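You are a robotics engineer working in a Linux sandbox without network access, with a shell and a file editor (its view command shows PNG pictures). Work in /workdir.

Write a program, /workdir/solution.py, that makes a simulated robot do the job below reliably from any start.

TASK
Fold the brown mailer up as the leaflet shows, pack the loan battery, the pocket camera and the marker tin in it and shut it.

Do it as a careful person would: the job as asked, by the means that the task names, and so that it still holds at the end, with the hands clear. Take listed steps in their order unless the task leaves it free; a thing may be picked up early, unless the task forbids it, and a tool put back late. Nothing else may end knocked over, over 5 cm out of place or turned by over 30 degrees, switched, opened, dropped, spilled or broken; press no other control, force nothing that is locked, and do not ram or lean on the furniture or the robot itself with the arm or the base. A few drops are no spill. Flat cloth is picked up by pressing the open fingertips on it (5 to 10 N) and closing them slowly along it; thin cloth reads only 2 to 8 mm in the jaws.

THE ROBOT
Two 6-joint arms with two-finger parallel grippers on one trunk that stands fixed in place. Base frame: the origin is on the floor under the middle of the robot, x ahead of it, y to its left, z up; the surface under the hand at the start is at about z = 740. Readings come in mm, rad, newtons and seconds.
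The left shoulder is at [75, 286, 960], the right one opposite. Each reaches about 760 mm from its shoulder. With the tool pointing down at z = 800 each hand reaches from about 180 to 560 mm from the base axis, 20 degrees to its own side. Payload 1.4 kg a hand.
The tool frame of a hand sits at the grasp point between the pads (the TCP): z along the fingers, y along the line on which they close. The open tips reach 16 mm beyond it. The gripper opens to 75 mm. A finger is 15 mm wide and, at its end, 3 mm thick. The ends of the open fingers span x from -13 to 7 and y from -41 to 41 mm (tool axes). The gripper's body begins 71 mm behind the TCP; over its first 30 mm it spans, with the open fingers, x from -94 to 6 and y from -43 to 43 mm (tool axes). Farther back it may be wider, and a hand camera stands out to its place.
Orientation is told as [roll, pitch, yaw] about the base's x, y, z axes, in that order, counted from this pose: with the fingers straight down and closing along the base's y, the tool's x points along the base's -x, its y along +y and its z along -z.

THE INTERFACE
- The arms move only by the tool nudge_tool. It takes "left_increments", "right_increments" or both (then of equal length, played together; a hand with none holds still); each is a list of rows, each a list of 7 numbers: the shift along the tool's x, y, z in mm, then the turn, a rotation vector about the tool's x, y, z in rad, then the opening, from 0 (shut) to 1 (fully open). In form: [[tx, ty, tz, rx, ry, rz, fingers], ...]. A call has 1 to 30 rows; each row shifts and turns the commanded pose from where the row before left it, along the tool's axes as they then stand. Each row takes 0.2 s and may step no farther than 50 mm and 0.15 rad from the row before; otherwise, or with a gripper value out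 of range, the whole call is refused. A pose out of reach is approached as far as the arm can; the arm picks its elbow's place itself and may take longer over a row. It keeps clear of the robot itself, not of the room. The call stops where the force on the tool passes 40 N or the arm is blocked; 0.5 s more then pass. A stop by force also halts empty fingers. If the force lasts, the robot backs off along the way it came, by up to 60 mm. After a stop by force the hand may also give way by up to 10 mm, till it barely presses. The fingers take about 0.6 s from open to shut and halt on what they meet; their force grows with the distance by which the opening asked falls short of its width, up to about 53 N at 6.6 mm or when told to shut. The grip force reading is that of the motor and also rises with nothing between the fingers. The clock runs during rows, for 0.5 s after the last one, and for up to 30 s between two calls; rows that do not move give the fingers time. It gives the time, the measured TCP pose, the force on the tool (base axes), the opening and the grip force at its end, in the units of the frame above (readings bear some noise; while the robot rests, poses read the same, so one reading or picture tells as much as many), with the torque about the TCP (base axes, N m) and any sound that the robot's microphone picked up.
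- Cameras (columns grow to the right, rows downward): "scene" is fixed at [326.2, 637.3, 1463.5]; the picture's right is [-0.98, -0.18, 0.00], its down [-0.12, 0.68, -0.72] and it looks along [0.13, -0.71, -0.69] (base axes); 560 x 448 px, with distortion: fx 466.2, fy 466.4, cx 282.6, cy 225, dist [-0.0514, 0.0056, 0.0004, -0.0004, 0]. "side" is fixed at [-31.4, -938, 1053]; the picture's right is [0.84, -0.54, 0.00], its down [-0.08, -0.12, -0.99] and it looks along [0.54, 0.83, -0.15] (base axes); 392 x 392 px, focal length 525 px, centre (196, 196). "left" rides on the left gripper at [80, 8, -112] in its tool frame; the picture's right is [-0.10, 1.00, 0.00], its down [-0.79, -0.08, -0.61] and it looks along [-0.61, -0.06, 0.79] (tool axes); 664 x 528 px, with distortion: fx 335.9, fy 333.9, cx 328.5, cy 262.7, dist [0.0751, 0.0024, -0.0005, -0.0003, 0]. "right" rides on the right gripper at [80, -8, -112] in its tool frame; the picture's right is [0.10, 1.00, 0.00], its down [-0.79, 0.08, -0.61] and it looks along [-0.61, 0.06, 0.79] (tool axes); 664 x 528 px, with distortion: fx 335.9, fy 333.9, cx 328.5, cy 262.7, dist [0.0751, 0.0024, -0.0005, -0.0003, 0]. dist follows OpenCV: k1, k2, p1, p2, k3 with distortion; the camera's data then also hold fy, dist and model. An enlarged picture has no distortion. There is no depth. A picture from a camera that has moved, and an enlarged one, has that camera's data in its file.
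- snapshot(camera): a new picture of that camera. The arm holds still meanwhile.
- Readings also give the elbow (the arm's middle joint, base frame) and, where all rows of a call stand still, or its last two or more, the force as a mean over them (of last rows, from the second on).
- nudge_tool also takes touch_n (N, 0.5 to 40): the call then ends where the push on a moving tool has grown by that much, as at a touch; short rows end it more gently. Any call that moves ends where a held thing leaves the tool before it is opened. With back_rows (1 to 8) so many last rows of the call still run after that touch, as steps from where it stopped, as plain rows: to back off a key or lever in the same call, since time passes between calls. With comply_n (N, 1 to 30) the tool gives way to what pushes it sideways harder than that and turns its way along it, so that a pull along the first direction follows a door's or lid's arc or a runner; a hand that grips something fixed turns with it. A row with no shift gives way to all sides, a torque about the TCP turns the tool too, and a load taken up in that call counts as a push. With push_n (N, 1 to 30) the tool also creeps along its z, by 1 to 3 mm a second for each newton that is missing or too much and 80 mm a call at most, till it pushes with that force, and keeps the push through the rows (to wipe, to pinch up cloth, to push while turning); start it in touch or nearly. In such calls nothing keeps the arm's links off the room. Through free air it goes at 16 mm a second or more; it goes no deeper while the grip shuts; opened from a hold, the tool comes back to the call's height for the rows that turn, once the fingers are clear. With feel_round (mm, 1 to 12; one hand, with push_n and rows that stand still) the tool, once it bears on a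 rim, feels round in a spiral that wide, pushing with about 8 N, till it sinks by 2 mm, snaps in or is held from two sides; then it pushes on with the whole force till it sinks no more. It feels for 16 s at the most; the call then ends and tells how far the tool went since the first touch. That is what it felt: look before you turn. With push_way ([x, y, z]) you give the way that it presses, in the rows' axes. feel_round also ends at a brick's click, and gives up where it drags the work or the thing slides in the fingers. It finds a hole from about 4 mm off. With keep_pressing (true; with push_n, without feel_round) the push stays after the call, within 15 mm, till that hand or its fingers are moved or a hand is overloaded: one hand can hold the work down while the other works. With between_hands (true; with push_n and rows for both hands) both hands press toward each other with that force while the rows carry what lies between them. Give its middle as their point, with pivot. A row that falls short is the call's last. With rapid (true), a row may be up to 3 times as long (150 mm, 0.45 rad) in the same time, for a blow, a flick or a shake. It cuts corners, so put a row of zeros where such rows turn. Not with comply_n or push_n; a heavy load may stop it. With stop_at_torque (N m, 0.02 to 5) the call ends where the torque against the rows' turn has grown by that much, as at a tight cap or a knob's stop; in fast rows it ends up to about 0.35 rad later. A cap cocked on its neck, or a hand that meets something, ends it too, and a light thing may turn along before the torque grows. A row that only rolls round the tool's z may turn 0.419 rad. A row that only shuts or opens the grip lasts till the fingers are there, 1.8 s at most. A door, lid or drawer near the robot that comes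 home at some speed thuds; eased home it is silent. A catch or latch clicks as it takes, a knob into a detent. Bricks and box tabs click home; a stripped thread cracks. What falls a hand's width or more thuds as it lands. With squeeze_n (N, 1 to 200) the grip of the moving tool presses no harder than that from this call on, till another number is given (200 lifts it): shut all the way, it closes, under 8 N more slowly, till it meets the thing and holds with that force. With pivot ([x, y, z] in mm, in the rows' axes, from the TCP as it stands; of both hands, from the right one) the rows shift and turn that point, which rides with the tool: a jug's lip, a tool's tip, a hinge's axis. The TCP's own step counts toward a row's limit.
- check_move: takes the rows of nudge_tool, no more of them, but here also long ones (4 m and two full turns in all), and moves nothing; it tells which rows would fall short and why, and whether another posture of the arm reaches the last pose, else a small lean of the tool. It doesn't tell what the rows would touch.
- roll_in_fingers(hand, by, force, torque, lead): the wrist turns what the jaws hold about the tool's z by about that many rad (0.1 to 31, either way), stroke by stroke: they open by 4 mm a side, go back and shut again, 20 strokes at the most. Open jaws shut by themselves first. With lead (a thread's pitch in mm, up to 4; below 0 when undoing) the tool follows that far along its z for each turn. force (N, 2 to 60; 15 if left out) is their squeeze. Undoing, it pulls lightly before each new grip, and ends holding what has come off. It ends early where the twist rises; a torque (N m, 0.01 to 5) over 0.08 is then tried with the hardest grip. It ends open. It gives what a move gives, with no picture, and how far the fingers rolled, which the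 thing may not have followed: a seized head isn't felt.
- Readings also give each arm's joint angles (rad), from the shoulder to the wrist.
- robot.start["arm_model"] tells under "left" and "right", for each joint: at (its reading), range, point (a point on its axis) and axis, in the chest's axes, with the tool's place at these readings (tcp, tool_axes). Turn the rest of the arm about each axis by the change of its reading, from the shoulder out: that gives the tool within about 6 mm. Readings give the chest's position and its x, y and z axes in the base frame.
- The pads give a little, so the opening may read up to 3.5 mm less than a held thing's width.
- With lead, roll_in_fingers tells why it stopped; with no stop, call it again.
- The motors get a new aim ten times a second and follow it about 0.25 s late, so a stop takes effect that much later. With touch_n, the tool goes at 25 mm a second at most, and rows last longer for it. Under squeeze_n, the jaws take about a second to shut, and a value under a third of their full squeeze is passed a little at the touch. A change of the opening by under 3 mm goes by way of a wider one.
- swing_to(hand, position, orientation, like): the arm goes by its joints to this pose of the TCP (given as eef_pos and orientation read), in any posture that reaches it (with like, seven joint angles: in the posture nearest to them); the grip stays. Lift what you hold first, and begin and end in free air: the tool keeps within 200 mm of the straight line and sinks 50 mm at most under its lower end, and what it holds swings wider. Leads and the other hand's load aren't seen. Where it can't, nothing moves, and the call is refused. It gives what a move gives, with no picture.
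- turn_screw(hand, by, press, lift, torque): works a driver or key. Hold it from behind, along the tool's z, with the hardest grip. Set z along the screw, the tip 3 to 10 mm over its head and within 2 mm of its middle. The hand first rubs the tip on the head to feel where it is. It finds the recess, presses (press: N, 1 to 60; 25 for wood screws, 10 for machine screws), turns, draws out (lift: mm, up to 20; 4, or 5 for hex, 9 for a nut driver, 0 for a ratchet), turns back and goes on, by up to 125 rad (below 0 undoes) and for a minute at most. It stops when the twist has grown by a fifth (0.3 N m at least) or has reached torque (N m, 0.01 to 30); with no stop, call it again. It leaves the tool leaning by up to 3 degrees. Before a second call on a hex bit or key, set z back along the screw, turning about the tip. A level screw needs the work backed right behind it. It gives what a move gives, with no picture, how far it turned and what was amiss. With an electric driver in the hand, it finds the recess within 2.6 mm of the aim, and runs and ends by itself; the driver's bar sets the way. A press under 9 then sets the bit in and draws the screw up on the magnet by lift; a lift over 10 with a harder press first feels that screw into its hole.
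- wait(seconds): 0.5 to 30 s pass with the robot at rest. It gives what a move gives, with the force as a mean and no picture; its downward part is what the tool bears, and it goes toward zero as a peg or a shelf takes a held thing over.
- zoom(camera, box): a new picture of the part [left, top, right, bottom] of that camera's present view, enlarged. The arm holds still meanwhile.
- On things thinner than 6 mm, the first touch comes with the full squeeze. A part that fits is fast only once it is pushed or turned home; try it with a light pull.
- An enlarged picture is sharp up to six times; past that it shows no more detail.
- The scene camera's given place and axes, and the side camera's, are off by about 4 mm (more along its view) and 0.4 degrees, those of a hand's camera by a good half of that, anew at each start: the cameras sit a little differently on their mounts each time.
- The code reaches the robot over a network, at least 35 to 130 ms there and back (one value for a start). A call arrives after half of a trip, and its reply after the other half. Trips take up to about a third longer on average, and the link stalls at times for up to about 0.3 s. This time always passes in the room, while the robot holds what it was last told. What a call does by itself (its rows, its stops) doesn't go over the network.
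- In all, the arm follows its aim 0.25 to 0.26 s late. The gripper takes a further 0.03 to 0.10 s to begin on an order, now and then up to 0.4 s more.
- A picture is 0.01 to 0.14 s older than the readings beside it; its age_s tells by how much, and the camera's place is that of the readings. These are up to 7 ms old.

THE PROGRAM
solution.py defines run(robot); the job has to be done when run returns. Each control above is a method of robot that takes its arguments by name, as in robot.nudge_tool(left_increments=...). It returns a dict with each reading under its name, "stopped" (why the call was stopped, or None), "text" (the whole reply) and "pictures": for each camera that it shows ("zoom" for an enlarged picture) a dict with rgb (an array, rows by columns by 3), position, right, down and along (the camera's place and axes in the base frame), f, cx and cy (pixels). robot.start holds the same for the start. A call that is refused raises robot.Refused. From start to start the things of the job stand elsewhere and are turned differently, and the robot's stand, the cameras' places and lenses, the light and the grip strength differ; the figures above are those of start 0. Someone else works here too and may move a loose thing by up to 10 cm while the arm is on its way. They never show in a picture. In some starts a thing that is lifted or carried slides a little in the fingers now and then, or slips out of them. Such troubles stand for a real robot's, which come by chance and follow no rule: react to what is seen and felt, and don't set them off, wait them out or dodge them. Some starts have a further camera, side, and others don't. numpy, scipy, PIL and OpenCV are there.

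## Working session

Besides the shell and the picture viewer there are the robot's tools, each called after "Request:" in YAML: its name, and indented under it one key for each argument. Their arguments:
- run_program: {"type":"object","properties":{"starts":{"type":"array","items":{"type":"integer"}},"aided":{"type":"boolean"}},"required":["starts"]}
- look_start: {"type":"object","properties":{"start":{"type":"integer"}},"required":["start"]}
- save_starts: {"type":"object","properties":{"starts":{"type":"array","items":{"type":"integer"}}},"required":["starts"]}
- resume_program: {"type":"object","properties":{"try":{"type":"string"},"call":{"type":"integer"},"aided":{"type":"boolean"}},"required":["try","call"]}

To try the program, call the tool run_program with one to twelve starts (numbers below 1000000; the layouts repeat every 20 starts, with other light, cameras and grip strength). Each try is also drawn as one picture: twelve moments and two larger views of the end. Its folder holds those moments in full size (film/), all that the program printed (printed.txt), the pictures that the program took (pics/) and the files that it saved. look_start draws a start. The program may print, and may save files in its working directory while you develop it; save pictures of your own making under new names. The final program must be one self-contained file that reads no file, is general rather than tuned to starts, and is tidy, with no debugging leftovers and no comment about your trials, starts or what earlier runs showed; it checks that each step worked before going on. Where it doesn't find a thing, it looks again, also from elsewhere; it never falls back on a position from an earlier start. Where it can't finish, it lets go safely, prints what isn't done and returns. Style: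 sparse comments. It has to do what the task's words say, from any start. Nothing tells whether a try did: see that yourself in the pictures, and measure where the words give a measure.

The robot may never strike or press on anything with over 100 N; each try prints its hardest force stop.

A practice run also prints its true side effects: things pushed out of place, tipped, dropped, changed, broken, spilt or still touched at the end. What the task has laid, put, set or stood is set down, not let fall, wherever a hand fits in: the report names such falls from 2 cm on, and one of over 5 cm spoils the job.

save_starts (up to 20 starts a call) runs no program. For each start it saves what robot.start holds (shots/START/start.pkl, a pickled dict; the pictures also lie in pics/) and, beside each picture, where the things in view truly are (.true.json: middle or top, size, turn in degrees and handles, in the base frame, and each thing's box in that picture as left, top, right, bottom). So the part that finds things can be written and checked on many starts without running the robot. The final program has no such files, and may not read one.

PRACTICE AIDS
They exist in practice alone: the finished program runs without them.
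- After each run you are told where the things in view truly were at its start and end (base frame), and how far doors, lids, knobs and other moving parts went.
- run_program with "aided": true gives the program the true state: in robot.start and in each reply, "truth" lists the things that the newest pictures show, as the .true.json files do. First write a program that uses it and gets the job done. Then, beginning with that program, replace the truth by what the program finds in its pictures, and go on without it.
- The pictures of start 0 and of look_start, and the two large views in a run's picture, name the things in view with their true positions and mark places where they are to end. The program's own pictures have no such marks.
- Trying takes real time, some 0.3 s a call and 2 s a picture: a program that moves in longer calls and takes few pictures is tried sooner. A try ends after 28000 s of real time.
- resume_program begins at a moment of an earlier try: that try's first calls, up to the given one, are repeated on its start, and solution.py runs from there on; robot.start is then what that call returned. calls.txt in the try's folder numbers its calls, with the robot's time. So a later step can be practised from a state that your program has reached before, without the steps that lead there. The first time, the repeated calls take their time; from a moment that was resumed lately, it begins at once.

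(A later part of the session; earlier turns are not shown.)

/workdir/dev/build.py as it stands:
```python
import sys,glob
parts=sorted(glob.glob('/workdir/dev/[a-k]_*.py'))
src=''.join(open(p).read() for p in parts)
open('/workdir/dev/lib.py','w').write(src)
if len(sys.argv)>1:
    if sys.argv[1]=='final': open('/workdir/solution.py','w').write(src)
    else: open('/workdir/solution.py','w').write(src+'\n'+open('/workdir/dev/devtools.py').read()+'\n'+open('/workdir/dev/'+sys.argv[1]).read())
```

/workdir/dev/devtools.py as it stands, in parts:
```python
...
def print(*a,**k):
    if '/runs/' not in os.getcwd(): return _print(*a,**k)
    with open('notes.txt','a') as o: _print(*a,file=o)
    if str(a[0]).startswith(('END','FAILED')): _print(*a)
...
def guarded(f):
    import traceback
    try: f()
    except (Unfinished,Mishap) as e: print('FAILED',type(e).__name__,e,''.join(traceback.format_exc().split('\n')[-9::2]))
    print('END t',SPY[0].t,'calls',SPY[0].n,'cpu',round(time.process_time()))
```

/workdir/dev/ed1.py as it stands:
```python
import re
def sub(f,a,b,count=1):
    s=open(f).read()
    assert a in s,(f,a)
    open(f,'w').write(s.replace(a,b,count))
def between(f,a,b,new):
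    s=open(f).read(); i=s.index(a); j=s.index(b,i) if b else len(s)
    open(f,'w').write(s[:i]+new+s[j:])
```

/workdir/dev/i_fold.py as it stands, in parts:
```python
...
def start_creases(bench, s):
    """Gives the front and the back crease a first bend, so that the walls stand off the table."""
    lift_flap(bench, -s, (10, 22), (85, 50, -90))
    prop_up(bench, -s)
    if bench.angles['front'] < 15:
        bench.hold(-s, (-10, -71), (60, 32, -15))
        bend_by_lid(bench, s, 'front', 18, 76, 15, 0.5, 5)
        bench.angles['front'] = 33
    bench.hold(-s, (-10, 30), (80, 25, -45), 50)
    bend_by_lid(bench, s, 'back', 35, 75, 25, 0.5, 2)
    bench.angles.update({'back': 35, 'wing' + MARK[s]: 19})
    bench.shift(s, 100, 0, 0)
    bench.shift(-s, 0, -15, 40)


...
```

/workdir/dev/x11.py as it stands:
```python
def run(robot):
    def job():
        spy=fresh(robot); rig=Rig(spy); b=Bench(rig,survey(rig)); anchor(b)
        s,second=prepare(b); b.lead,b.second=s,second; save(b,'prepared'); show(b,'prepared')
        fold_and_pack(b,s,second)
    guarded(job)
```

```bash
cd /workdir/dev && sed -i "s/(-10, -71), (60, 32, -15))/(-10, -71), (55, 34, 30))/; s/'front', 18, 76, 15, 0.5, 5/'front', 18, 80, 15, 0.5, 5/" i_fold.py && python3 - <<'EOF'
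from ed1 import *
sub('devtools.py',"print('FAILED',type(e).__name__,e,''.join(traceback.format_exc().split('\\n')[-9::2]))","print('FAILED',str(e)[:80],'<'.join(x.name for x in traceback.extract_tb(e.__traceback__)[::-1][:5]))")
EOF
python3 build.py x11.py
```

```text
(no output)
```

Request:
run_program:
  starts: [0,1,2,3,4,6,7,8,15,18]
  aided: true

```text
start 0: the program ran to its end; ended at 335 s after 202 calls; force stops 0; side effects: kit box right inner is still touched; picture: runs/058_start0/film.png
truly, at the start (base frame, mm): brown mailer middle [390.0, -20.0, 741.0], turned -114.0 degrees; loan battery middle [453.0, 262.0, 753.0], turned 76.0 degrees; brown mailer inside top [393.0, -22.0, 742.0], turned -114.0 degrees; pocket camera middle [675.0, -287.0, 754.0], turned 141.0 degrees; marker tin middle [509.0, -238.0, 752.0], turned -87.0 degrees; marker block middle [359.0, -595.0, 752.0], turned 6.0 degrees; marker block middle [359.0, -495.0, 752.0], turned 82.0 degrees; marker block middle [359.0, -695.0, 752.0], turned -6.0 degrees; brown mailer front wall middle [319.0, 11.0, 741.0], turned to 0.0 degrees (shut 90.0, open 0.0); brown mailer left front ear middle [367.0, 116.0, 741.0], turned to -0.0 degrees (shut 90.0, open 0.0); marker block middle [414.0, -395.0, 752.0], turned 96.0 degrees; brown mailer right front ear middle [274.0, -96.0, 741.0], turned to -0.0 degrees (shut 90.0, open 0.0); brown mailer left outer wall middle [439.0, 92.0, 741.0], turned to -0.0 degrees (shut 90.0, open 0.0); brown mailer left wall top middle [450.0, 118.0, 741.0], turned to -0.0 degrees (shut 90.0, open 0.0); brown mailer right outer wall middle [341.0, -132.0, 741.0], turned to -0.0 degrees (shut 90.0, open 0.0); marker block middle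 [494.0, -395.0, 752.0], turned -174.0 degrees
truly, at the end (base frame, mm): brown mailer middle [194.0, -57.0, 150.0], turned 155.0 degrees; loan battery middle [465.0, 303.0, 753.0], turned 61.0 degrees; brown mailer inside top [194.0, -54.0, 147.0], turned 155.0 degrees; pocket camera middle [675.0, -287.0, 754.0], turned 141.0 degrees; marker tin middle [536.0, -253.0, 752.0], turned -81.0 degrees; marker block middle [414.0, -395.0, 752.0], turned 96.0 degrees; new filter middle [414.0, 425.0, 747.0], turned -90.0 degrees; marker block middle [359.0, -495.0, 752.0], turned 82.0 degrees; marker block middle [494.0, -395.0, 752.0], turned -174.0 degrees; lens hood middle [444.0, 585.0, 864.0], turned -90.0 degrees; cracked filter middle [444.0, 585.0, 861.0], turned -90.0 degrees; imager lens middle [444.0, 585.0, 832.0], turned -90.0 degrees; lamp ring middle [444.0, 585.0, 803.0], turned -90.0 degrees; marker block middle [359.0, -595.0, 752.0], turned 6.0 degrees; marker block middle [574.0, -395.0, 752.0], turned -85.0 degrees; marker block middle [359.0, -695.0, 752.0], turned -6.0 degrees
truly, parts that move: brown mailer front wall turns from 90 (shut) to 0 (open) degrees: 0 at the start, 0 to 14.5 on the way, 14.5 at the end; brown mailer left front ear turns from 90 (shut) to 0 (open) degrees: -0 at the start, -0 to -0 on the way, 0 at the end; brown mailer right front ear turns from 90 (shut) to 0 (open) degrees: -0 at the start, -0 to 2.6 on the way, 0.5 at the end; brown mailer left outer wall turns from 90 (shut) to 0 (open) degrees: -0 at the start, -7.3 to -0 on the way, -0.4 at the end; brown mailer left wall top turns from 90 (shut) to 0 (open) degrees: -0 at the start, -0.1 to 0.6 on the way, 0.6 at the end; brown mailer right outer wall turns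 from 90 (shut) to 0 (open) degrees: -0 at the start, -63.8 to 24.3 on the way, -46.9 at the end; brown mailer right inner wall turns from 90 (shut) to 0 (open) degrees: 0 at the start, -1.3 to 15.4 on the way, 10.1 at the end; brown mailer right wall top turns from 90 (shut) to 0 (open) degrees: -0 at the start, -0.1 to 145.4 on the way, 133.3 at the end
FAILED could not start the front and back creases ensure<fold_back<fold_and_pack<job<guarded
END t 334.5 calls 202 cpu 12

start 1: the program ran to its end; ended at 541 s after 253 calls; force stops 0; side effects: kit box right side is still touched; picture: runs/058_start1/film.png
truly, at the start (base frame, mm): brown mailer middle [422.0, -41.0, 741.0], turned -99.0 degrees; loan battery middle [448.0, 295.0, 753.0], turned 28.0 degrees; brown mailer inside top [426.0, -42.0, 742.0], turned -99.0 degrees; pocket camera middle [475.0, -259.0, 754.0], turned 62.0 degrees; marker tin middle [634.0, -215.0, 752.0], turned 43.0 degrees; brown mailer right front ear middle [330.0, -144.0, 741.0], turned to -0.0 degrees (shut 90.0, open 0.0); brown mailer right inner wall middle [395.0, -217.0, 741.0], turned to 0.0 degrees (shut 90.0, open 0.0); brown mailer right wall top middle [399.0, -189.0, 741.0], turned to -0.0 degrees (shut 90.0, open 0.0); brown mailer right outer wall middle [403.0, -162.0, 741.0], turned to -0.0 degrees (shut 90.0, open 0.0); brown mailer left front ear middle [365.0, 85.0, 741.0], turned to -0.0 degrees (shut 90.0, open 0.0); brown mailer right back ear middle [479.0, -166.0, 741.0], turned to 0.0 degrees (shut 90.0, open 0.0); brown mailer front wall middle [346.0, -29.0, 741.0], turned to 0.0 degrees (shut 90.0, open 0.0); brown mailer left outer wall middle [440.0, 80.0, 741.0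], turned to -0.0 degrees (shut 90.0, open 0.0); brown mailer left wall top middle [445.0, 108.0, 741.0], turned to -0.0 degrees (shut 90.0, open 0.0); brown mailer left inner wall middle [449.0, 135.0, 741.0], turned to 0.0 degrees (shut 90.0, open 0.0); brown mailer back wall middle [498.0, -53.0, 741.0], turned to -0.0 degrees (shut 90.0, open 0.0)
truly, at the end (base frame, mm): brown mailer middle [435.0, 13.0, 741.0], turned -99.0 degrees; loan battery middle [478.0, 311.0, 753.0], turned 62.0 degrees; brown mailer inside top [439.0, 12.0, 742.0], turned -99.0 degrees; pocket camera middle [550.0, -256.0, 754.0], turned 95.0 degrees; marker tin middle [634.0, -215.0, 752.0], turned 43.0 degrees; brown mailer right wall top middle [410.0, -136.0, 742.0], turned to 22.3 degrees (shut 90.0, open 0.0); brown mailer right outer wall middle [415.0, -108.0, 741.0], turned to -0.1 degrees (shut 90.0, open 0.0); brown mailer right inner wall middle [406.0, -160.0, 754.0], turned to 3.2 degrees (shut 90.0, open 0.0); brown mailer right front ear middle [364.0, -93.0, 765.0], turned to -1.4 degrees (shut 90.0, open 0.0); brown mailer right back ear middle [469.0, -110.0, 765.0], turned to -1.0 degrees (shut 90.0, open 0.0); brown mailer right lid wing middle [479.0, -103.0, 844.0], turned to 0.1 degrees (shut 90.0, open 0.0); brown mailer front wall middle [383.0, 21.0, 767.0], turned to 86.7 degrees (shut 90.0, open 0.0); brown mailer back wall middle [488.0, 4.0, 767.0], turned to 83.3 degrees (shut 90.0, open 0.0); brown mailer left front ear middle [404.0, 134.0, 766.0], turned to 7.4 degrees (shut 90.0, open 0.0); brown mailer lid middle [496.0, 2.0, 842.0], turned to 0.3 degrees (shut 90.0, open 0.0); brown mailer left lid wing middle [514.0, 108.0, 844.0], turned to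 -1.0 degrees (shut 90.0, open 0.0)
truly, parts that move: brown mailer right front ear turns from 90 (shut) to 0 (open) degrees: -0 at the start, -8.9 to 3.6 on the way, -1.4 at the end; brown mailer right inner wall turns from 90 (shut) to 0 (open) degrees: 0 at the start, 0 to 15.2 on the way, 3.2 at the end; brown mailer right wall top turns from 90 (shut) to 0 (open) degrees: -0 at the start, -0.1 to 50.4 on the way, 22.3 at the end; brown mailer right outer wall turns from 90 (shut) to 0 (open) degrees: -0 at the start, -0.1 to 6.9 on the way, -0.1 at the end; brown mailer left front ear turns from 90 (shut) to 0 (open) degrees: -0 at the start, -8.9 to 14 on the way, 7.4 at the end; brown mailer right back ear turns from 90 (shut) to 0 (open) degrees: 0 at the start, -12.7 to 2.6 on the way, -1 at the end; brown mailer front wall turns from 90 (shut) to 0 (open) degrees: 0 at the start, 0 to 145.2 on the way, 86.7 at the end; brown mailer left outer wall turns from 90 (shut) to 0 (open) degrees: -0 at the start, -8.7 to 0.6 on the way, -0.2 at the end
FAILED could not fold the left front ear ensure<fold_front_and_ears<fold_and_pack<job<guarded
END t 541.2 calls 253 cpu 11

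start 2: the program ran to its end; ended at 901 s after 465 calls; force stops 0; side effects: kit box right side is still touched; picture: runs/058_start2/film.png
truly, at the start (base frame, mm): brown mailer middle [498.0, -50.0, 741.0], turned -63.0 degrees; loan battery middle [514.0, 283.0, 753.0], turned -126.0 degrees; brown mailer inside top [501.0, -49.0, 742.0], turned -63.0 degrees; pocket camera middle [618.0, -209.0, 756.0], turned -141.0 degrees; marker tin middle [427.0, -236.0, 752.0], turned -57.0 degrees; brown mailer left inner wall middle [416.0, 108.0, 741.0], turned to -0.0 degrees (shut 90.0, open 0.0); brown mailer left front ear middle [378.0, 18.0, 741.0], turned to -0.0 degrees (shut 90.0, open 0.0); brown mailer left wall top middle [429.0, 83.0, 741.0], turned to -0.0 degrees (shut 90.0, open 0.0); brown mailer right front ear middle [484.0, -188.0, 741.0], turned to -0.0 degrees (shut 90.0, open 0.0); brown mailer front wall middle [430.0, -85.0, 741.0], turned to -0.0 degrees (shut 90.0, open 0.0); brown mailer left outer wall middle [442.0, 58.0, 741.0], turned to -0.0 degrees (shut 90.0, open 0.0); brown mailer left back ear middle [512.0, 87.0, 741.0], turned to 0.0 degrees (shut 90.0, open 0.0); brown mailer right outer wall middle [554.0, -159.0, 741.0], turned to -0.0 degrees (shut 90.0, open 0.0); brown mailer right wall top middle [566.0, -184.0, 741.0], turned to -0.0 degrees (shut 90.0, open 0.0); brown mailer right inner wall middle [579.0, -209.0, 741.0], turned to -0.0 degrees (shut 90.0, open 0.0); marker block middle [514.0, -395.0, 752.0], turned 96.0 degrees
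truly, at the end (base frame, mm): brown mailer middle [439.0, 3.0, 741.0], turned -99.0 degrees; loan battery middle [514.0, 283.0, 753.0], turned -126.0 degrees; brown mailer inside top [443.0, 3.0, 742.0], turned -99.0 degrees; pocket camera middle [614.0, -266.0, 754.0], turned 127.0 degrees; marker tin middle [649.0, -171.0, 752.0], turned -45.0 degrees; brown mailer right wall top middle [416.0, -145.0, 742.0], turned to 21.2 degrees (shut 90.0, open 0.0); brown mailer right outer wall middle [420.0, -117.0, 741.0], turned to 0.0 degrees (shut 90.0, open 0.0); brown mailer right inner wall middle [412.0, -169.0, 755.0], turned to 7.2 degrees (shut 90.0, open 0.0); brown mailer right front ear middle [368.0, -103.0, 765.0], turned to -1.3 degrees (shut 90.0, open 0.0); brown mailer right back ear middle [474.0, -119.0, 765.0], turned to -0.7 degrees (shut 90.0, open 0.0); brown mailer right lid wing middle [483.0, -112.0, 844.0], turned to 0.1 degrees (shut 90.0, open 0.0); brown mailer front wall middle [386.0, 11.0, 767.0], turned to 85.5 degrees (shut 90.0, open 0.0); brown mailer back wall middle [492.0, -5.0, 767.0], turned to 83.8 degrees (shut 90.0, open 0.0); brown mailer lid middle [499.0, -6.0, 843.0], turned to 0.9 degrees (shut 90.0, open 0.0); brown mailer left front ear middle [408.0, 124.0, 766.0], turned to 11.1 degrees (shut 90.0, open 0.0); brown mailer left lid wing middle [509.0, 99.0, 845.0], turned to 18.7 degrees (shut 90.0, open 0.0)
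truly, parts that move: brown mailer left inner wall turns from 90 (shut) to 0 (open) degrees: -0 at the start, -0 to 4.5 on the way, 4.5 at the end; brown mailer left front ear turns from 90 (shut) to 0 (open) degrees: -0 at the start, -6.4 to 22.6 on the way, 11.1 at the end; brown mailer left wall top turns from 90 (shut) to 0 (open) degrees: -0 at the start, -0.2 to 5 on the way, 3.6 at the end; brown mailer right front ear turns from 90 (shut) to 0 (open) degrees: -0 at the start, -6.4 to 4 on the way, -1.3 at the end; brown mailer front wall turns from 90 (shut) to 0 (open) degrees: -0 at the start, -0 to 143.3 on the way, 85.5 at the end; brown mailer left outer wall turns from 90 (shut) to 0 (open) degrees: -0 at the start, -11.6 to 1.7 on the way, -0.6 at the end; brown mailer left back ear turns from 90 (shut) to 0 (open) degrees: 0 at the start, -13.3 to 0.4 on the way, -0.9 at the end; brown mailer right outer wall turns from 90 (shut) to 0 (open) degrees: -0 at the start, -0.1 to 21.8 on the way, 0 at the end
FAILED could not fold the left front ear ensure<fold_front_and_ears<fold_and_pack<job<guarded
END t 900.8 calls 465 cpu 20

start 3: the program ran to its end; ended at 329 s after 207 calls; force stops 0; side effects: kit box on the floor; kit box flap is still touched; picture: runs/058_start3/film.png
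truly, at the start (base frame, mm): brown mailer middle [335.0, -80.0, 741.0], turned -114.0 degrees; loan battery middle [407.0, 199.0, 753.0], turned -57.0 degrees; brown mailer inside top [339.0, -81.0, 742.0], turned -114.0 degrees; pocket camera middle [372.0, -340.0, 754.0], turned -53.0 degrees; marker tin middle [532.0, -304.0, 752.0], turned -113.0 degrees; brown mailer left front ear middle [313.0, 57.0, 741.0], turned to -0.0 degrees (shut 90.0, open 0.0); brown mailer front wall middle [265.0, -48.0, 741.0], turned to 0.0 degrees (shut 90.0, open 0.0); brown mailer left outer wall middle [385.0, 32.0, 741.0], turned to -0.0 degrees (shut 90.0, open 0.0); brown mailer left wall top middle [396.0, 58.0, 741.0], turned to -0.0 degrees (shut 90.0, open 0.0); brown mailer left inner wall middle [408.0, 83.0, 741.0], turned to -0.0 degrees (shut 90.0, open 0.0); brown mailer right inner wall middle [263.0, -242.0, 741.0], turned to -0.0 degrees (shut 90.0, open 0.0); brown mailer right back ear middle [357.0, -216.0, 741.0], turned to 0.0 degrees (shut 90.0, open 0.0); brown mailer right wall top middle [274.0, -217.0, 741.0], turned to -0.0 degrees (shut 90.0, open 0.0); brown mailer right outer wall middle [285.0, -191.0, 741.0], turned to -0.0 degrees (shut 90.0, open 0.0); brown mailer right lid wing middle [433.0, -240.0, 741.0], turned to 0.0 degrees (shut 90.0, open 0.0); brown mailer left back ear middle [451.0, -5.0, 741.0], turned to 0.0 degrees (shut 90.0, open 0.0)
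truly, at the end (base frame, mm): brown mailer middle [95.0, -380.0, 35.0], turned -143.0 degrees; loan battery middle [246.0, 205.0, 753.0], turned -87.0 degrees; brown mailer inside top [93.0, -377.0, 35.0], turned -143.0 degrees; pocket camera middle [372.0, -340.0, 754.0], turned -53.0 degrees; marker tin middle [616.0, -305.0, 752.0], turned -113.0 degrees; lens hood middle [394.0, 485.0, 864.0], turned -90.0 degrees; cracked filter middle [394.0, 485.0, 861.0], turned -90.0 degrees; new filter middle [364.0, 325.0, 747.0], turned -90.0 degrees; imager lens middle [394.0, 485.0, 832.0], turned -90.0 degrees; lamp ring middle [394.0, 485.0, 803.0], turned -90.0 degrees; marker block middle [364.0, -495.0, 752.0], turned 96.0 degrees; marker block middle [444.0, -495.0, 752.0], turned -174.0 degrees; marker block middle [309.0, -595.0, 752.0], turned 82.0 degrees; marker block middle [524.0, -495.0, 752.0], turned -85.0 degrees; scrap tray middle [384.0, 660.0, 753.0], turned -90.0 degrees; leaflet middle [663.0, 485.0, 873.0], turned -90.0 degrees
truly, parts that move: brown mailer left front ear turns from 90 (shut) to 0 (open) degrees: -0 at the start, -0 to 0.8 on the way, 0.8 at the end; brown mailer front wall turns from 90 (shut) to 0 (open) degrees: 0 at the start, 0 to 56.8 on the way, 56.8 at the end; brown mailer left outer wall turns from 90 (shut) to 0 (open) degrees: -0 at the start, -113.2 to 19.7 on the way, -113.2 at the end; brown mailer left wall top turns from 90 (shut) to 0 (open) degrees: -0 at the start, -0.2 to 157.3 on the way, 157.3 at the end; brown mailer left inner wall turns from 90 (shut) to 0 (open) degrees: -0 at the start, -2.3 to 14.7 on the way, 10.8 at the end; brown mailer right inner wall turns from 90 (shut) to 0 (open) degrees: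 -0 at the start, -0 to 91.3 on the way, 80 at the end; brown mailer right back ear turns from 90 (shut) to 0 (open) degrees: 0 at the start, -140 to 0 on the way, -140 at the end; brown mailer right wall top turns from 90 (shut) to 0 (open) degrees: -0 at the start, -0.2 to 61.9 on the way, 61.9 at the end
FAILED could not start the front and back creases ensure<fold_back<fold_and_pack<job<guarded
END t 328.7 calls 207 cpu 12

start 4: the program ran to its end; ended at 555 s after 351 calls; force stops 0; side effects: kit box front is still touched; picture: runs/058_start4/film.png
truly, at the start (base frame, mm): brown mailer middle [379.0, 39.0, 741.0], turned 132.0 degrees; loan battery middle [504.0, 325.0, 753.0], turned -26.0 degrees; brown mailer inside top [376.0, 36.0, 742.0], turned 132.0 degrees; pocket camera middle [469.0, -196.0, 754.0], turned -169.0 degrees; marker tin middle [398.0, -228.0, 752.0], turned 127.0 degrees; brown mailer left lid wing middle [336.0, -144.0, 741.0], turned to 0.0 degrees (shut 90.0, open 0.0); brown mailer lid middle [266.0, -63.0, 741.0], turned to -0.0 degrees (shut 90.0, open 0.0); brown mailer tuck flap middle [212.0, -112.0, 741.0], turned to -0.0 degrees (shut 90.0, open 0.0); brown mailer right wall top middle [278.0, 151.0, 741.0], turned to -0.0 degrees (shut 90.0, open 0.0); brown mailer right outer wall middle [297.0, 130.0, 741.0], turned to -0.0 degrees (shut 90.0, open 0.0); brown mailer right inner wall middle [260.0, 171.0, 741.0], turned to -0.0 degrees (shut 90.0, open 0.0); brown mailer left back ear middle [400.0, -97.0, 741.0], turned to 0.0 degrees (shut 90.0, open 0.0); brown mailer right front ear middle [358.0, 175.0, 741.0], turned to -0.0 degrees (shut 90.0, open 0.0); brown mailer right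 back ear middle [246.0, 74.0, 741.0], turned to 0.0 degrees (shut 90.0, open 0.0); brown mailer back wall middle [322.0, -13.0, 741.0], turned to -0.0 degrees (shut 90.0, open 0.0); brown mailer left outer wall middle [461.0, -52.0, 741.0], turned to -0.0 degrees (shut 90.0, open 0.0)
truly, at the end (base frame, mm): brown mailer middle [224.0, 14.0, 105.0], turned 111.0 degrees; loan battery middle [465.0, 306.0, 753.0], turned 61.0 degrees; brown mailer inside top [227.0, 15.0, 102.0], turned 111.0 degrees; pocket camera middle [503.0, -263.0, 754.0], turned -86.0 degrees; marker tin middle [583.0, -192.0, 752.0], turned 117.0 degrees; marker block middle [414.0, -395.0, 752.0], turned 96.0 degrees; new filter middle [414.0, 425.0, 747.0], turned -90.0 degrees; marker block middle [359.0, -495.0, 752.0], turned 82.0 degrees; marker block middle [494.0, -395.0, 752.0], turned -174.0 degrees; lens hood middle [444.0, 585.0, 864.0], turned -90.0 degrees; cracked filter middle [444.0, 585.0, 861.0], turned -90.0 degrees; imager lens middle [444.0, 585.0, 832.0], turned -90.0 degrees; lamp ring middle [444.0, 585.0, 803.0], turned -90.0 degrees; marker block middle [359.0, -595.0, 752.0], turned 6.0 degrees; marker block middle [574.0, -395.0, 752.0], turned -85.0 degrees; marker block middle [359.0, -695.0, 752.0], turned -6.0 degrees
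truly, parts that move: brown mailer left lid wing turns from 90 (shut) to 0 (open) degrees: 0 at the start, 0 to 24.7 on the way, 9.5 at the end; brown mailer lid turns from 90 (shut) to 0 (open) degrees: -0 at the start, -2.2 to 0.6 on the way, -1.2 at the end; brown mailer tuck flap turns from 90 (shut) to 0 (open) degrees: -0 at the start, -0 to 0.2 on the way, -0 at the end; brown mailer right wall top turns from 90 (shut) to 0 (open) degrees: -0 at the start, -0.1 to 151.2 on the way, 150.6 at the end; brown mailer right outer wall turns from 90 (shut) to 0 (open) degrees: -0 at the start, -72.5 to 17.5 on the way, -66.1 at the end; brown mailer right inner wall turns from 90 (shut) to 0 (open) degrees: -0 at the start, -0 to 18.6 on the way, 10.9 at the end; brown mailer left back ear turns from 90 (shut) to 0 (open) degrees: 0 at the start, -0.8 to 0.2 on the way, -0.8 at the end; brown mailer right front ear turns from 90 (shut) to 0 (open) degrees: -0 at the start, -0 to 1.3 on the way, 1 at the end
FAILED could not raise the back wall ensure<fold_back<fold_and_pack<job<guarded
END t 554.9 calls 351 cpu 19

start 6: the program ran to its end; ended at 346 s after 221 calls; force stops 1, the hardest at 40 N; side effects: kit box on the floor; kit box right dust is still touched; kit box right back ear is still touched; picture: runs/058_start6/film.png
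truly, at the start (base frame, mm): brown mailer middle [473.0, -163.0, 741.0], turned -63.0 degrees; loan battery middle [568.0, 258.0, 753.0], turned -11.0 degrees; brown mailer inside top [476.0, -161.0, 742.0], turned -63.0 degrees; pocket camera middle [699.0, -172.0, 755.0], turned 112.0 degrees; marker tin middle [624.0, -271.0, 752.0], turned -46.0 degrees; brown mailer front wall middle [405.0, -198.0, 741.0], turned to 0.0 degrees (shut 90.0, open 0.0); brown mailer right front ear middle [459.0, -300.0, 741.0], turned to 0.0 degrees (shut 90.0, open 0.0); brown mailer left front ear middle [352.0, -95.0, 741.0], turned to -0.0 degrees (shut 90.0, open 0.0); brown mailer right outer wall middle [529.0, -271.0, 741.0], turned to 0.0 degrees (shut 90.0, open 0.0); brown mailer left inner wall middle [391.0, -5.0, 741.0], turned to -0.0 degrees (shut 90.0, open 0.0); brown mailer right wall top middle [542.0, -296.0, 741.0], turned to -0.0 degrees (shut 90.0, open 0.0); brown mailer left outer wall middle [416.0, -55.0, 741.0], turned to -0.0 degrees (shut 90.0, open 0.0); brown mailer left wall top middle [403.0, -30.0, 741.0], turned to -0.0 degrees (shut 90.0, open 0.0); brown mailer right inner wall middle [555.0, -321.0, 741.0], turned to -0.0 degrees (shut 90.0, open 0.0); marker block middle [464.0, -445.0, 752.0], turned 96.0 degrees; brown mailer back wall middle [541.0, -127.0, 741.0], turned to -0.0 degrees (shut 90.0, open 0.0)
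truly, at the end (base frame, mm): brown mailer middle [204.0, -230.0, 44.0], turned 162.0 degrees; loan battery middle [568.0, 258.0, 753.0], turned -11.0 degrees; brown mailer inside top [205.0, -227.0, 43.0], turned 162.0 degrees; pocket camera middle [683.0, -284.0, 754.0], turned 92.0 degrees; marker tin middle [491.0, -278.0, 752.0], turned -43.0 degrees; new filter middle [464.0, 375.0, 747.0], turned -90.0 degrees; marker block middle [464.0, -445.0, 752.0], turned 96.0 degrees; lens hood middle [494.0, 535.0, 864.0], turned -90.0 degrees; imager lens middle [494.0, 535.0, 832.0], turned -90.0 degrees; marker block middle [409.0, -545.0, 752.0], turned 82.0 degrees; lamp ring middle [494.0, 535.0, 803.0], turned -90.0 degrees; marker block middle [544.0, -445.0, 752.0], turned -174.0 degrees; marker block middle [409.0, -645.0, 752.0], turned 6.0 degrees; marker block middle [624.0, -445.0, 752.0], turned -85.0 degrees
truly, parts that move: brown mailer front wall turns from 90 (shut) to 0 (open) degrees: 0 at the start, 0 to 36.7 on the way, 36.7 at the end; brown mailer right front ear turns from 90 (shut) to 0 (open) degrees: 0 at the start, 0 to 0.8 on the way, 0.7 at the end; brown mailer left front ear turns from 90 (shut) to 0 (open) degrees: -0 at the start, -0 to 1.4 on the way, 0.9 at the end; brown mailer right outer wall turns from 90 (shut) to 0 (open) degrees: 0 at the start, -57.7 to 0.5 on the way, -49.9 at the end; brown mailer left inner wall turns from 90 (shut) to 0 (open) degrees: -0 at the start, -0 to 15.2 on the way, 5.8 at the end; brown mailer right wall top turns from 90 (shut) to 0 (open) degrees: -0 at the start, -0.2 to 59.3 on the way, 39.9 at the end; brown mailer left outer wall turns from 90 (shut) to 0 (open) degrees: -0 at the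 start, -108.5 to 13.6 on the way, -61.7 at the end; brown mailer left wall top turns from 90 (shut) to 0 (open) degrees: -0 at the start, -0.1 to 156 on the way, 68.5 at the end
FAILED could not start the front and back creases ensure<fold_back<fold_and_pack<job<guarded
END t 345.4 calls 221 cpu 14

start 7: the program ran to its end; ended at 338 s after 213 calls; force stops 0; side effects: kit box front is still touched; picture: runs/058_start7/film.png
truly, at the start (base frame, mm): brown mailer middle [395.0, -2.0, 741.0], turned -111.0 degrees; loan battery middle [515.0, 233.0, 753.0], turned 94.0 degrees; brown mailer inside top [398.0, -3.0, 742.0], turned -111.0 degrees; pocket camera middle [550.0, -244.0, 754.0], turned 24.0 degrees; marker tin middle [474.0, -214.0, 752.0], turned -76.0 degrees; marker block middle [359.0, -495.0, 752.0], turned 82.0 degrees; brown mailer front wall middle [323.0, 26.0, 741.0], turned to 0.0 degrees (shut 90.0, open 0.0); brown mailer left front ear middle [366.0, 133.0, 741.0], turned to -0.0 degrees (shut 90.0, open 0.0); marker block middle [359.0, -595.0, 752.0], turned 6.0 degrees; brown mailer right front ear middle [283.0, -82.0, 741.0], turned to -0.0 degrees (shut 90.0, open 0.0); marker block middle [414.0, -395.0, 752.0], turned 96.0 degrees; brown mailer left outer wall middle [439.0, 112.0, 741.0], turned to -0.0 degrees (shut 90.0, open 0.0); brown mailer left wall top middle [449.0, 138.0, 741.0], turned to -0.0 degrees (shut 90.0, open 0.0); brown mailer left inner wall middle [459.0, 164.0, 741.0], turned to 0.0 degrees (shut 90.0, open 0.0); marker block middle [359.0, -695.0, 752.0], turned -6.0 degrees; brown mailer right outer wall middle [350.0, -115.0, 741.0], turned to -0.0 degrees (shut 90.0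, open 0.0)
truly, at the end (base frame, mm): brown mailer middle [67.0, 110.0, 293.0], turned 162.0 degrees; loan battery middle [478.0, 314.0, 753.0], turned -149.0 degrees; pocket camera middle [550.0, -244.0, 754.0], turned 24.0 degrees; marker tin middle [619.0, -159.0, 752.0], turned -82.0 degrees; marker block middle [414.0, -395.0, 752.0], turned 96.0 degrees; new filter middle [414.0, 425.0, 747.0], turned -90.0 degrees; marker block middle [359.0, -495.0, 752.0], turned 82.0 degrees; marker block middle [494.0, -395.0, 752.0], turned -174.0 degrees; lens hood middle [444.0, 585.0, 864.0], turned -90.0 degrees; cracked filter middle [444.0, 585.0, 861.0], turned -90.0 degrees; imager lens middle [444.0, 585.0, 832.0], turned -90.0 degrees; lamp ring middle [444.0, 585.0, 803.0], turned -90.0 degrees; marker block middle [359.0, -595.0, 752.0], turned 6.0 degrees; marker block middle [574.0, -395.0, 752.0], turned -85.0 degrees; marker block middle [359.0, -695.0, 752.0], turned -6.0 degrees
truly, parts that move: brown mailer front wall turns from 90 (shut) to 0 (open) degrees: 0 at the start, 0 to 77.4 on the way, 42.7 at the end; brown mailer left front ear turns from 90 (shut) to 0 (open) degrees: -0 at the start, -0 to -0 on the way, 0 at the end; brown mailer right front ear turns from 90 (shut) to 0 (open) degrees: -0 at the start, -0 to 3 on the way, 1 at the end; brown mailer left outer wall turns from 90 (shut) to 0 (open) degrees: -0 at the start, -130.6 to 0.6 on the way, -70.1 at the end; brown mailer left wall top turns from 90 (shut) to 0 (open) degrees: -0 at the start, -0.1 to 80.3 on the way, 38.5 at the end; brown mailer left inner wall turns from 90 (shut) to 0 (open) degrees: 0 at the start, 0 to 50.3 on the way, 28.5 at the end; brown mailer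 right outer wall turns from 90 (shut) to 0 (open) degrees: -0 at the start, -118.1 to 22.4 on the way, -57.4 at the end; brown mailer right inner wall turns from 90 (shut) to 0 (open) degrees: 0 at the start, -0.5 to 15.7 on the way, 3.6 at the end
FAILED could not start the front and back creases ensure<fold_back<fold_and_pack<job<guarded
END t 337.4 calls 213 cpu 12

start 8: the program ran to its end; ended at 308 s after 194 calls; force stops 0; side effects: kit box right back ear is still touched; kit box right inner is still touched; picture: runs/058_start8/film.png
truly, at the start (base frame, mm): brown mailer middle [446.0, 58.0, 741.0], turned -58.0 degrees; loan battery middle [708.0, 207.0, 753.0], turned 13.0 degrees; brown mailer inside top [449.0, 60.0, 742.0], turned -58.0 degrees; pocket camera middle [356.0, -228.0, 754.0], turned -100.0 degrees; marker tin middle [688.0, -151.0, 752.0], turned 161.0 degrees; brown mailer right front ear middle [442.0, -79.0, 741.0], turned to -0.0 degrees (shut 90.0, open 0.0); brown mailer left front ear middle [321.0, 117.0, 741.0], turned to -0.0 degrees (shut 90.0, open 0.0); brown mailer left wall top middle [367.0, 186.0, 741.0], turned to -0.0 degrees (shut 90.0, open 0.0); brown mailer left outer wall middle [382.0, 162.0, 741.0], turned to -0.0 degrees (shut 90.0, open 0.0); brown mailer left inner wall middle [352.0, 210.0, 741.0], turned to 0.0 degrees (shut 90.0, open 0.0); brown mailer front wall middle [381.0, 18.0, 741.0], turned to 0.0 degrees (shut 90.0, open 0.0); brown mailer right wall top middle [525.0, -69.0, 741.0], turned to -0.0 degrees (shut 90.0, open 0.0); brown mailer right outer wall middle [510.0, -45.0, 741.0], turned to -0.0 degrees (shut 90.0, open 0.0); brown mailer right inner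 wall middle [539.0, -93.0, 741.0], turned to 0.0 degrees (shut 90.0, open 0.0); brown mailer left back ear middle [449.0, 196.0, 741.0], turned to 0.0 degrees (shut 90.0, open 0.0); marker block middle [464.0, -395.0, 752.0], turned 96.0 degrees
truly, at the end (base frame, mm): brown mailer middle [229.0, -71.0, 95.0], turned 155.0 degrees; loan battery middle [708.0, 207.0, 753.0], turned 13.0 degrees; brown mailer inside top [230.0, -67.0, 93.0], turned 155.0 degrees; pocket camera middle [538.0, -256.0, 754.0], turned -85.0 degrees; marker tin middle [688.0, -151.0, 752.0], turned 161.0 degrees; marker block middle [464.0, -395.0, 752.0], turned 96.0 degrees; marker block middle [409.0, -495.0, 752.0], turned 82.0 degrees; new filter middle [464.0, 425.0, 747.0], turned -90.0 degrees; marker block middle [544.0, -395.0, 752.0], turned -174.0 degrees; lens hood middle [494.0, 585.0, 864.0], turned -90.0 degrees; cracked filter middle [494.0, 585.0, 861.0], turned -90.0 degrees; imager lens middle [494.0, 585.0, 832.0], turned -90.0 degrees; marker block middle [409.0, -595.0, 752.0], turned 6.0 degrees; lamp ring middle [494.0, 585.0, 803.0], turned -90.0 degrees; marker block middle [624.0, -395.0, 752.0], turned -85.0 degrees
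truly, parts that move: brown mailer right front ear turns from 90 (shut) to 0 (open) degrees: -0 at the start, -0 to 3 on the way, 1.4 at the end; brown mailer left front ear turns from 90 (shut) to 0 (open) degrees: -0 at the start, -0 to 0.1 on the way, 0.1 at the end; brown mailer left wall top turns from 90 (shut) to 0 (open) degrees: -0 at the start, -0.1 to -0 on the way, -0.1 at the end; brown mailer left outer wall turns from 90 (shut) to 0 (open) degrees: -0 at the start, -8.6 to 0.5 on the way, -1.4 at the end; brown mailer left inner wall turns from 90 (shut) to 0 (open) degrees: 0 at the start, 0 to 0.2 on the way, 0.1 at the end; brown mailer front wall turns from 90 (shut) to 0 (open) degrees: 0 at the start, 0 to 9.9 on the way, 9.8 at the end; brown mailer right wall top turns from 90 (shut) to 0 (open) degrees: -0 at the start, -0.2 to 123.4 on the way, 123.4 at the end; brown mailer right outer wall turns from 90 (shut) to 0 (open) degrees: -0 at the start, -49.7 to 25.3 on the way, -43 at the end
FAILED could not start the front and back creases ensure<fold_back<fold_and_pack<job<guarded
END t 307.3 calls 194 cpu 12

start 15: the program ran to its end; ended at 613 s after 346 calls; force stops 0; side effects: none; picture: runs/058_start15/film.png
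truly, at the start (base frame, mm): brown mailer middle [336.0, 102.0, 741.0], turned 55.0 degrees; loan battery middle [405.0, 378.0, 753.0], turned 66.0 degrees; brown mailer inside top [333.0, 104.0, 742.0], turned 55.0 degrees; pocket camera middle [545.0, -171.0, 754.0], turned 86.0 degrees; marker tin middle [557.0, -96.0, 752.0], turned 100.0 degrees; marker block middle [309.0, -495.0, 752.0], turned 6.0 degrees; brown mailer right outer wall middle [407.0, 201.0, 741.0], turned to -0.0 degrees (shut 90.0, open 0.0); brown mailer right wall top middle [423.0, 224.0, 741.0], turned to -0.0 degrees (shut 90.0, open 0.0); brown mailer right back ear middle [341.0, 240.0, 741.0], turned to 0.0 degrees (shut 90.0, open 0.0); marker block middle [309.0, -395.0, 752.0], turned 82.0 degrees; brown mailer right inner wall middle [439.0, 247.0, 741.0], turned to -0.0 degrees (shut 90.0, open 0.0); brown mailer right front ear middle [464.0, 152.0, 741.0], turned to -0.0 degrees (shut 90.0, open 0.0); marker block middle [309.0, -595.0, 752.0], turned -6.0 degrees; brown mailer back wall middle [273.0, 147.0, 741.0], turned to -0.0 degrees (shut 90.0, open 0.0); brown mailer right lid wing middle [272.0, 278.0, 741.0], turned to 0.0 degrees (shut 90.0, open 0.0); brown mailer front wall middle [398.0, 58.0, 741.0], turned to 0.0 degrees (shut 90.0, open 0.0)
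truly, at the end (base frame, mm): brown mailer middle [340.0, 31.0, 745.0], turned -86.0 degrees; loan battery middle [405.0, 378.0, 753.0], turned 66.0 degrees; brown mailer inside top [344.0, 31.0, 746.0], turned -86.0 degrees; pocket camera middle [545.0, -171.0, 754.0], turned 86.0 degrees; marker tin middle [256.0, -170.0, 752.0], turned 137.0 degrees; brown mailer right inner wall middle [350.0, -117.0, 771.0], turned to 6.6 degrees (shut 90.0, open 0.0); brown mailer right front ear middle [273.0, -89.0, 750.0], turned to 0.9 degrees (shut 90.0, open 0.0); brown mailer left outer wall middle [332.0, 153.0, 744.0], turned to -1.8 degrees (shut 90.0, open 0.0); brown mailer left front ear middle [257.0, 141.0, 747.0], turned to -6.4 degrees (shut 90.0, open 0.0); brown mailer right outer wall middle [348.0, -91.0, 743.0], turned to -4.4 degrees (shut 90.0, open 0.0); brown mailer left wall top middle [330.0, 181.0, 743.0], turned to -1.6 degrees (shut 90.0, open 0.0); brown mailer right wall top middle [350.0, -117.0, 743.0], turned to 87.4 degrees (shut 90.0, open 0.0); brown mailer left inner wall middle [328.0, 208.0, 744.0], turned to 5.7 degrees (shut 90.0, open 0.0); brown mailer left back ear middle [407.0, 151.0, 743.0], turned to -5.3 degrees (shut 90.0, open 0.0); brown mailer right back ear middle [423.0, -79.0, 745.0], turned to 0.1 degrees (shut 90.0, open 0.0); brown mailer front wall middle [264.0, 26.0, 750.0], turned to 10.0 degrees (shut 90.0, open 0.0)
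truly, parts that move: brown mailer right outer wall turns from 90 (shut) to 0 (open) degrees: -0 at the start, -72.2 to 30.2 on the way, -4.4 at the end; brown mailer right wall top turns from 90 (shut) to 0 (open) degrees: -0 at the start, -0.2 to 157.9 on the way, 87.4 at the end; brown mailer right back ear turns from 90 (shut) to 0 (open) degrees: 0 at the start, 0 to 0.2 on the way, 0.1 at the end; brown mailer right inner wall turns from 90 (shut) to 0 (open) degrees: -0 at the start, -2.5 to 15.8 on the way, 6.6 at the end; brown mailer right front ear turns from 90 (shut) to 0 (open) degrees: -0 at the start, -0 to 3.3 on the way, 0.9 at the end; brown mailer back wall turns from 90 (shut) to 0 (open) degrees: -0 at the start, -2.6 to 6 on the way, 0.4 at the end; brown mailer right lid wing turns from 90 (shut) to 0 (open) degrees: 0 at the start, 0 to 0.9 on the way, 0.3 at the end; brown mailer front wall turns from 90 (shut) to 0 (open) degrees: 0 at the start, 0 to 16.2 on the way, 10 at the end
FAILED could not start the front and back creases ensure<fold_back<fold_and_pack<job<guarded
END t 612.7 calls 346 cpu 20

start 18: the program ran to its end; ended at 839 s after 420 calls; force stops 0; side effects: kit box left side is still touched; picture: runs/058_start18/film.png
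truly, at the start (base frame, mm): brown mailer middle [419.0, 41.0, 741.0], turned -118.0 degrees; loan battery middle [584.0, 137.0, 753.0], turned -79.0 degrees; brown mailer inside top [423.0, 39.0, 742.0], turned -118.0 degrees; pocket camera middle [566.0, -274.0, 754.0], turned -150.0 degrees; marker tin middle [361.0, -289.0, 752.0], turned -14.0 degrees; brown mailer front wall middle [351.0, 77.0, 741.0], turned to 0.0 degrees (shut 90.0, open 0.0); brown mailer right inner wall middle [336.0, -116.0, 741.0], turned to 0.0 degrees (shut 90.0, open 0.0); brown mailer left front ear middle [407.0, 178.0, 741.0], turned to -0.0 degrees (shut 90.0, open 0.0); brown mailer right wall top middle [349.0, -92.0, 741.0], turned to -0.0 degrees (shut 90.0, open 0.0); brown mailer right front ear middle [298.0, -25.0, 741.0], turned to -0.0 degrees (shut 90.0, open 0.0); brown mailer right outer wall middle [362.0, -67.0, 741.0], turned to -0.0 degrees (shut 90.0, open 0.0); brown mailer right back ear middle [432.0, -96.0, 741.0], turned to 0.0 degrees (shut 90.0, open 0.0); brown mailer left outer wall middle [476.0, 149.0, 741.0], turned to -0.0 degrees (shut 90.0, open 0.0); brown mailer left wall top middle [490.0, 174.0, 741.0], turned to 0.0 degrees (shut 90.0, open 0.0); brown mailer right lid wing middle [506.0, -125.0, 741.0], turned to 0.0 degrees (shut 90.0, open 0.0); brown mailer left inner wall middle [503.0, 198.0, 741.0], turned to 0.0 degrees (shut 90.0, open 0.0)
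truly, at the end (base frame, mm): brown mailer middle [437.0, -15.0, 741.0], turned -81.0 degrees; loan battery middle [618.0, 149.0, 753.0], turned -15.0 degrees; brown mailer inside top [441.0, -15.0, 742.0], turned -81.0 degrees; pocket camera middle [563.0, -355.0, 754.0], turned -97.0 degrees; marker tin middle [479.0, -294.0, 752.0], turned -13.0 degrees; brown mailer left wall top middle [412.0, 133.0, 742.0], turned to 23.3 degrees (shut 90.0, open 0.0); brown mailer left outer wall middle [417.0, 105.0, 741.0], turned to -0.1 degrees (shut 90.0, open 0.0); brown mailer left inner wall middle [408.0, 157.0, 755.0], turned to 5.3 degrees (shut 90.0, open 0.0); brown mailer left front ear middle [366.0, 90.0, 765.0], turned to -1.4 degrees (shut 90.0, open 0.0); brown mailer left back ear middle [472.0, 107.0, 765.0], turned to -0.9 degrees (shut 90.0, open 0.0); brown mailer left lid wing middle [479.0, 100.0, 844.0], turned to 0.2 degrees (shut 90.0, open 0.0); brown mailer front wall middle [385.0, -24.0, 767.0], turned to 86.8 degrees (shut 90.0, open 0.0); brown mailer back wall middle [491.0, -6.0, 767.0], turned to 82.5 degrees (shut 90.0, open 0.0); brown mailer lid middle [496.0, -5.0, 842.0], turned to 5.3 degrees (shut 90.0, open 0.0); brown mailer right front ear middle [406.0, -137.0, 766.0], turned to 4.9 degrees (shut 90.0, open 0.0); brown mailer right lid wing middle [510.0, -111.0, 844.0], turned to 10.7 degrees (shut 90.0, open 0.0)
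truly, parts that move: brown mailer front wall turns from 90 (shut) to 0 (open) degrees: 0 at the start, 0 to 145 on the way, 86.8 at the end; brown mailer right inner wall turns from 90 (shut) to 0 (open) degrees: 0 at the start, 0 to 29.6 on the way, 11.8 at the end; brown mailer left front ear turns from 90 (shut) to 0 (open) degrees: -0 at the start, -8.5 to 4 on the way, -1.4 at the end; brown mailer right wall top turns from 90 (shut) to 0 (open) degrees: -0 at the start, -0.1 to 14.9 on the way, 5.1 at the end; brown mailer right front ear turns from 90 (shut) to 0 (open) degrees: -0 at the start, -8.5 to 9.9 on the way, 4.9 at the end; brown mailer right outer wall turns from 90 (shut) to 0 (open) degrees: -0 at the start, -10.2 to 3.6 on the way, -0.2 at the end; brown mailer right back ear turns from 90 (shut) to 0 (open) degrees: 0 at the start, -13.3 to 0.2 on the way, -0.9 at the end; brown mailer left outer wall turns from 90 (shut) to 0 (open) degrees: -0 at the start, -0.1 to 18 on the way, -0.1 at the end
FAILED could not fold the right front ear ensure<fold_front_and_ears<fold_and_pack<job<guarded
END t 838.5 calls 420 cpu 18
```

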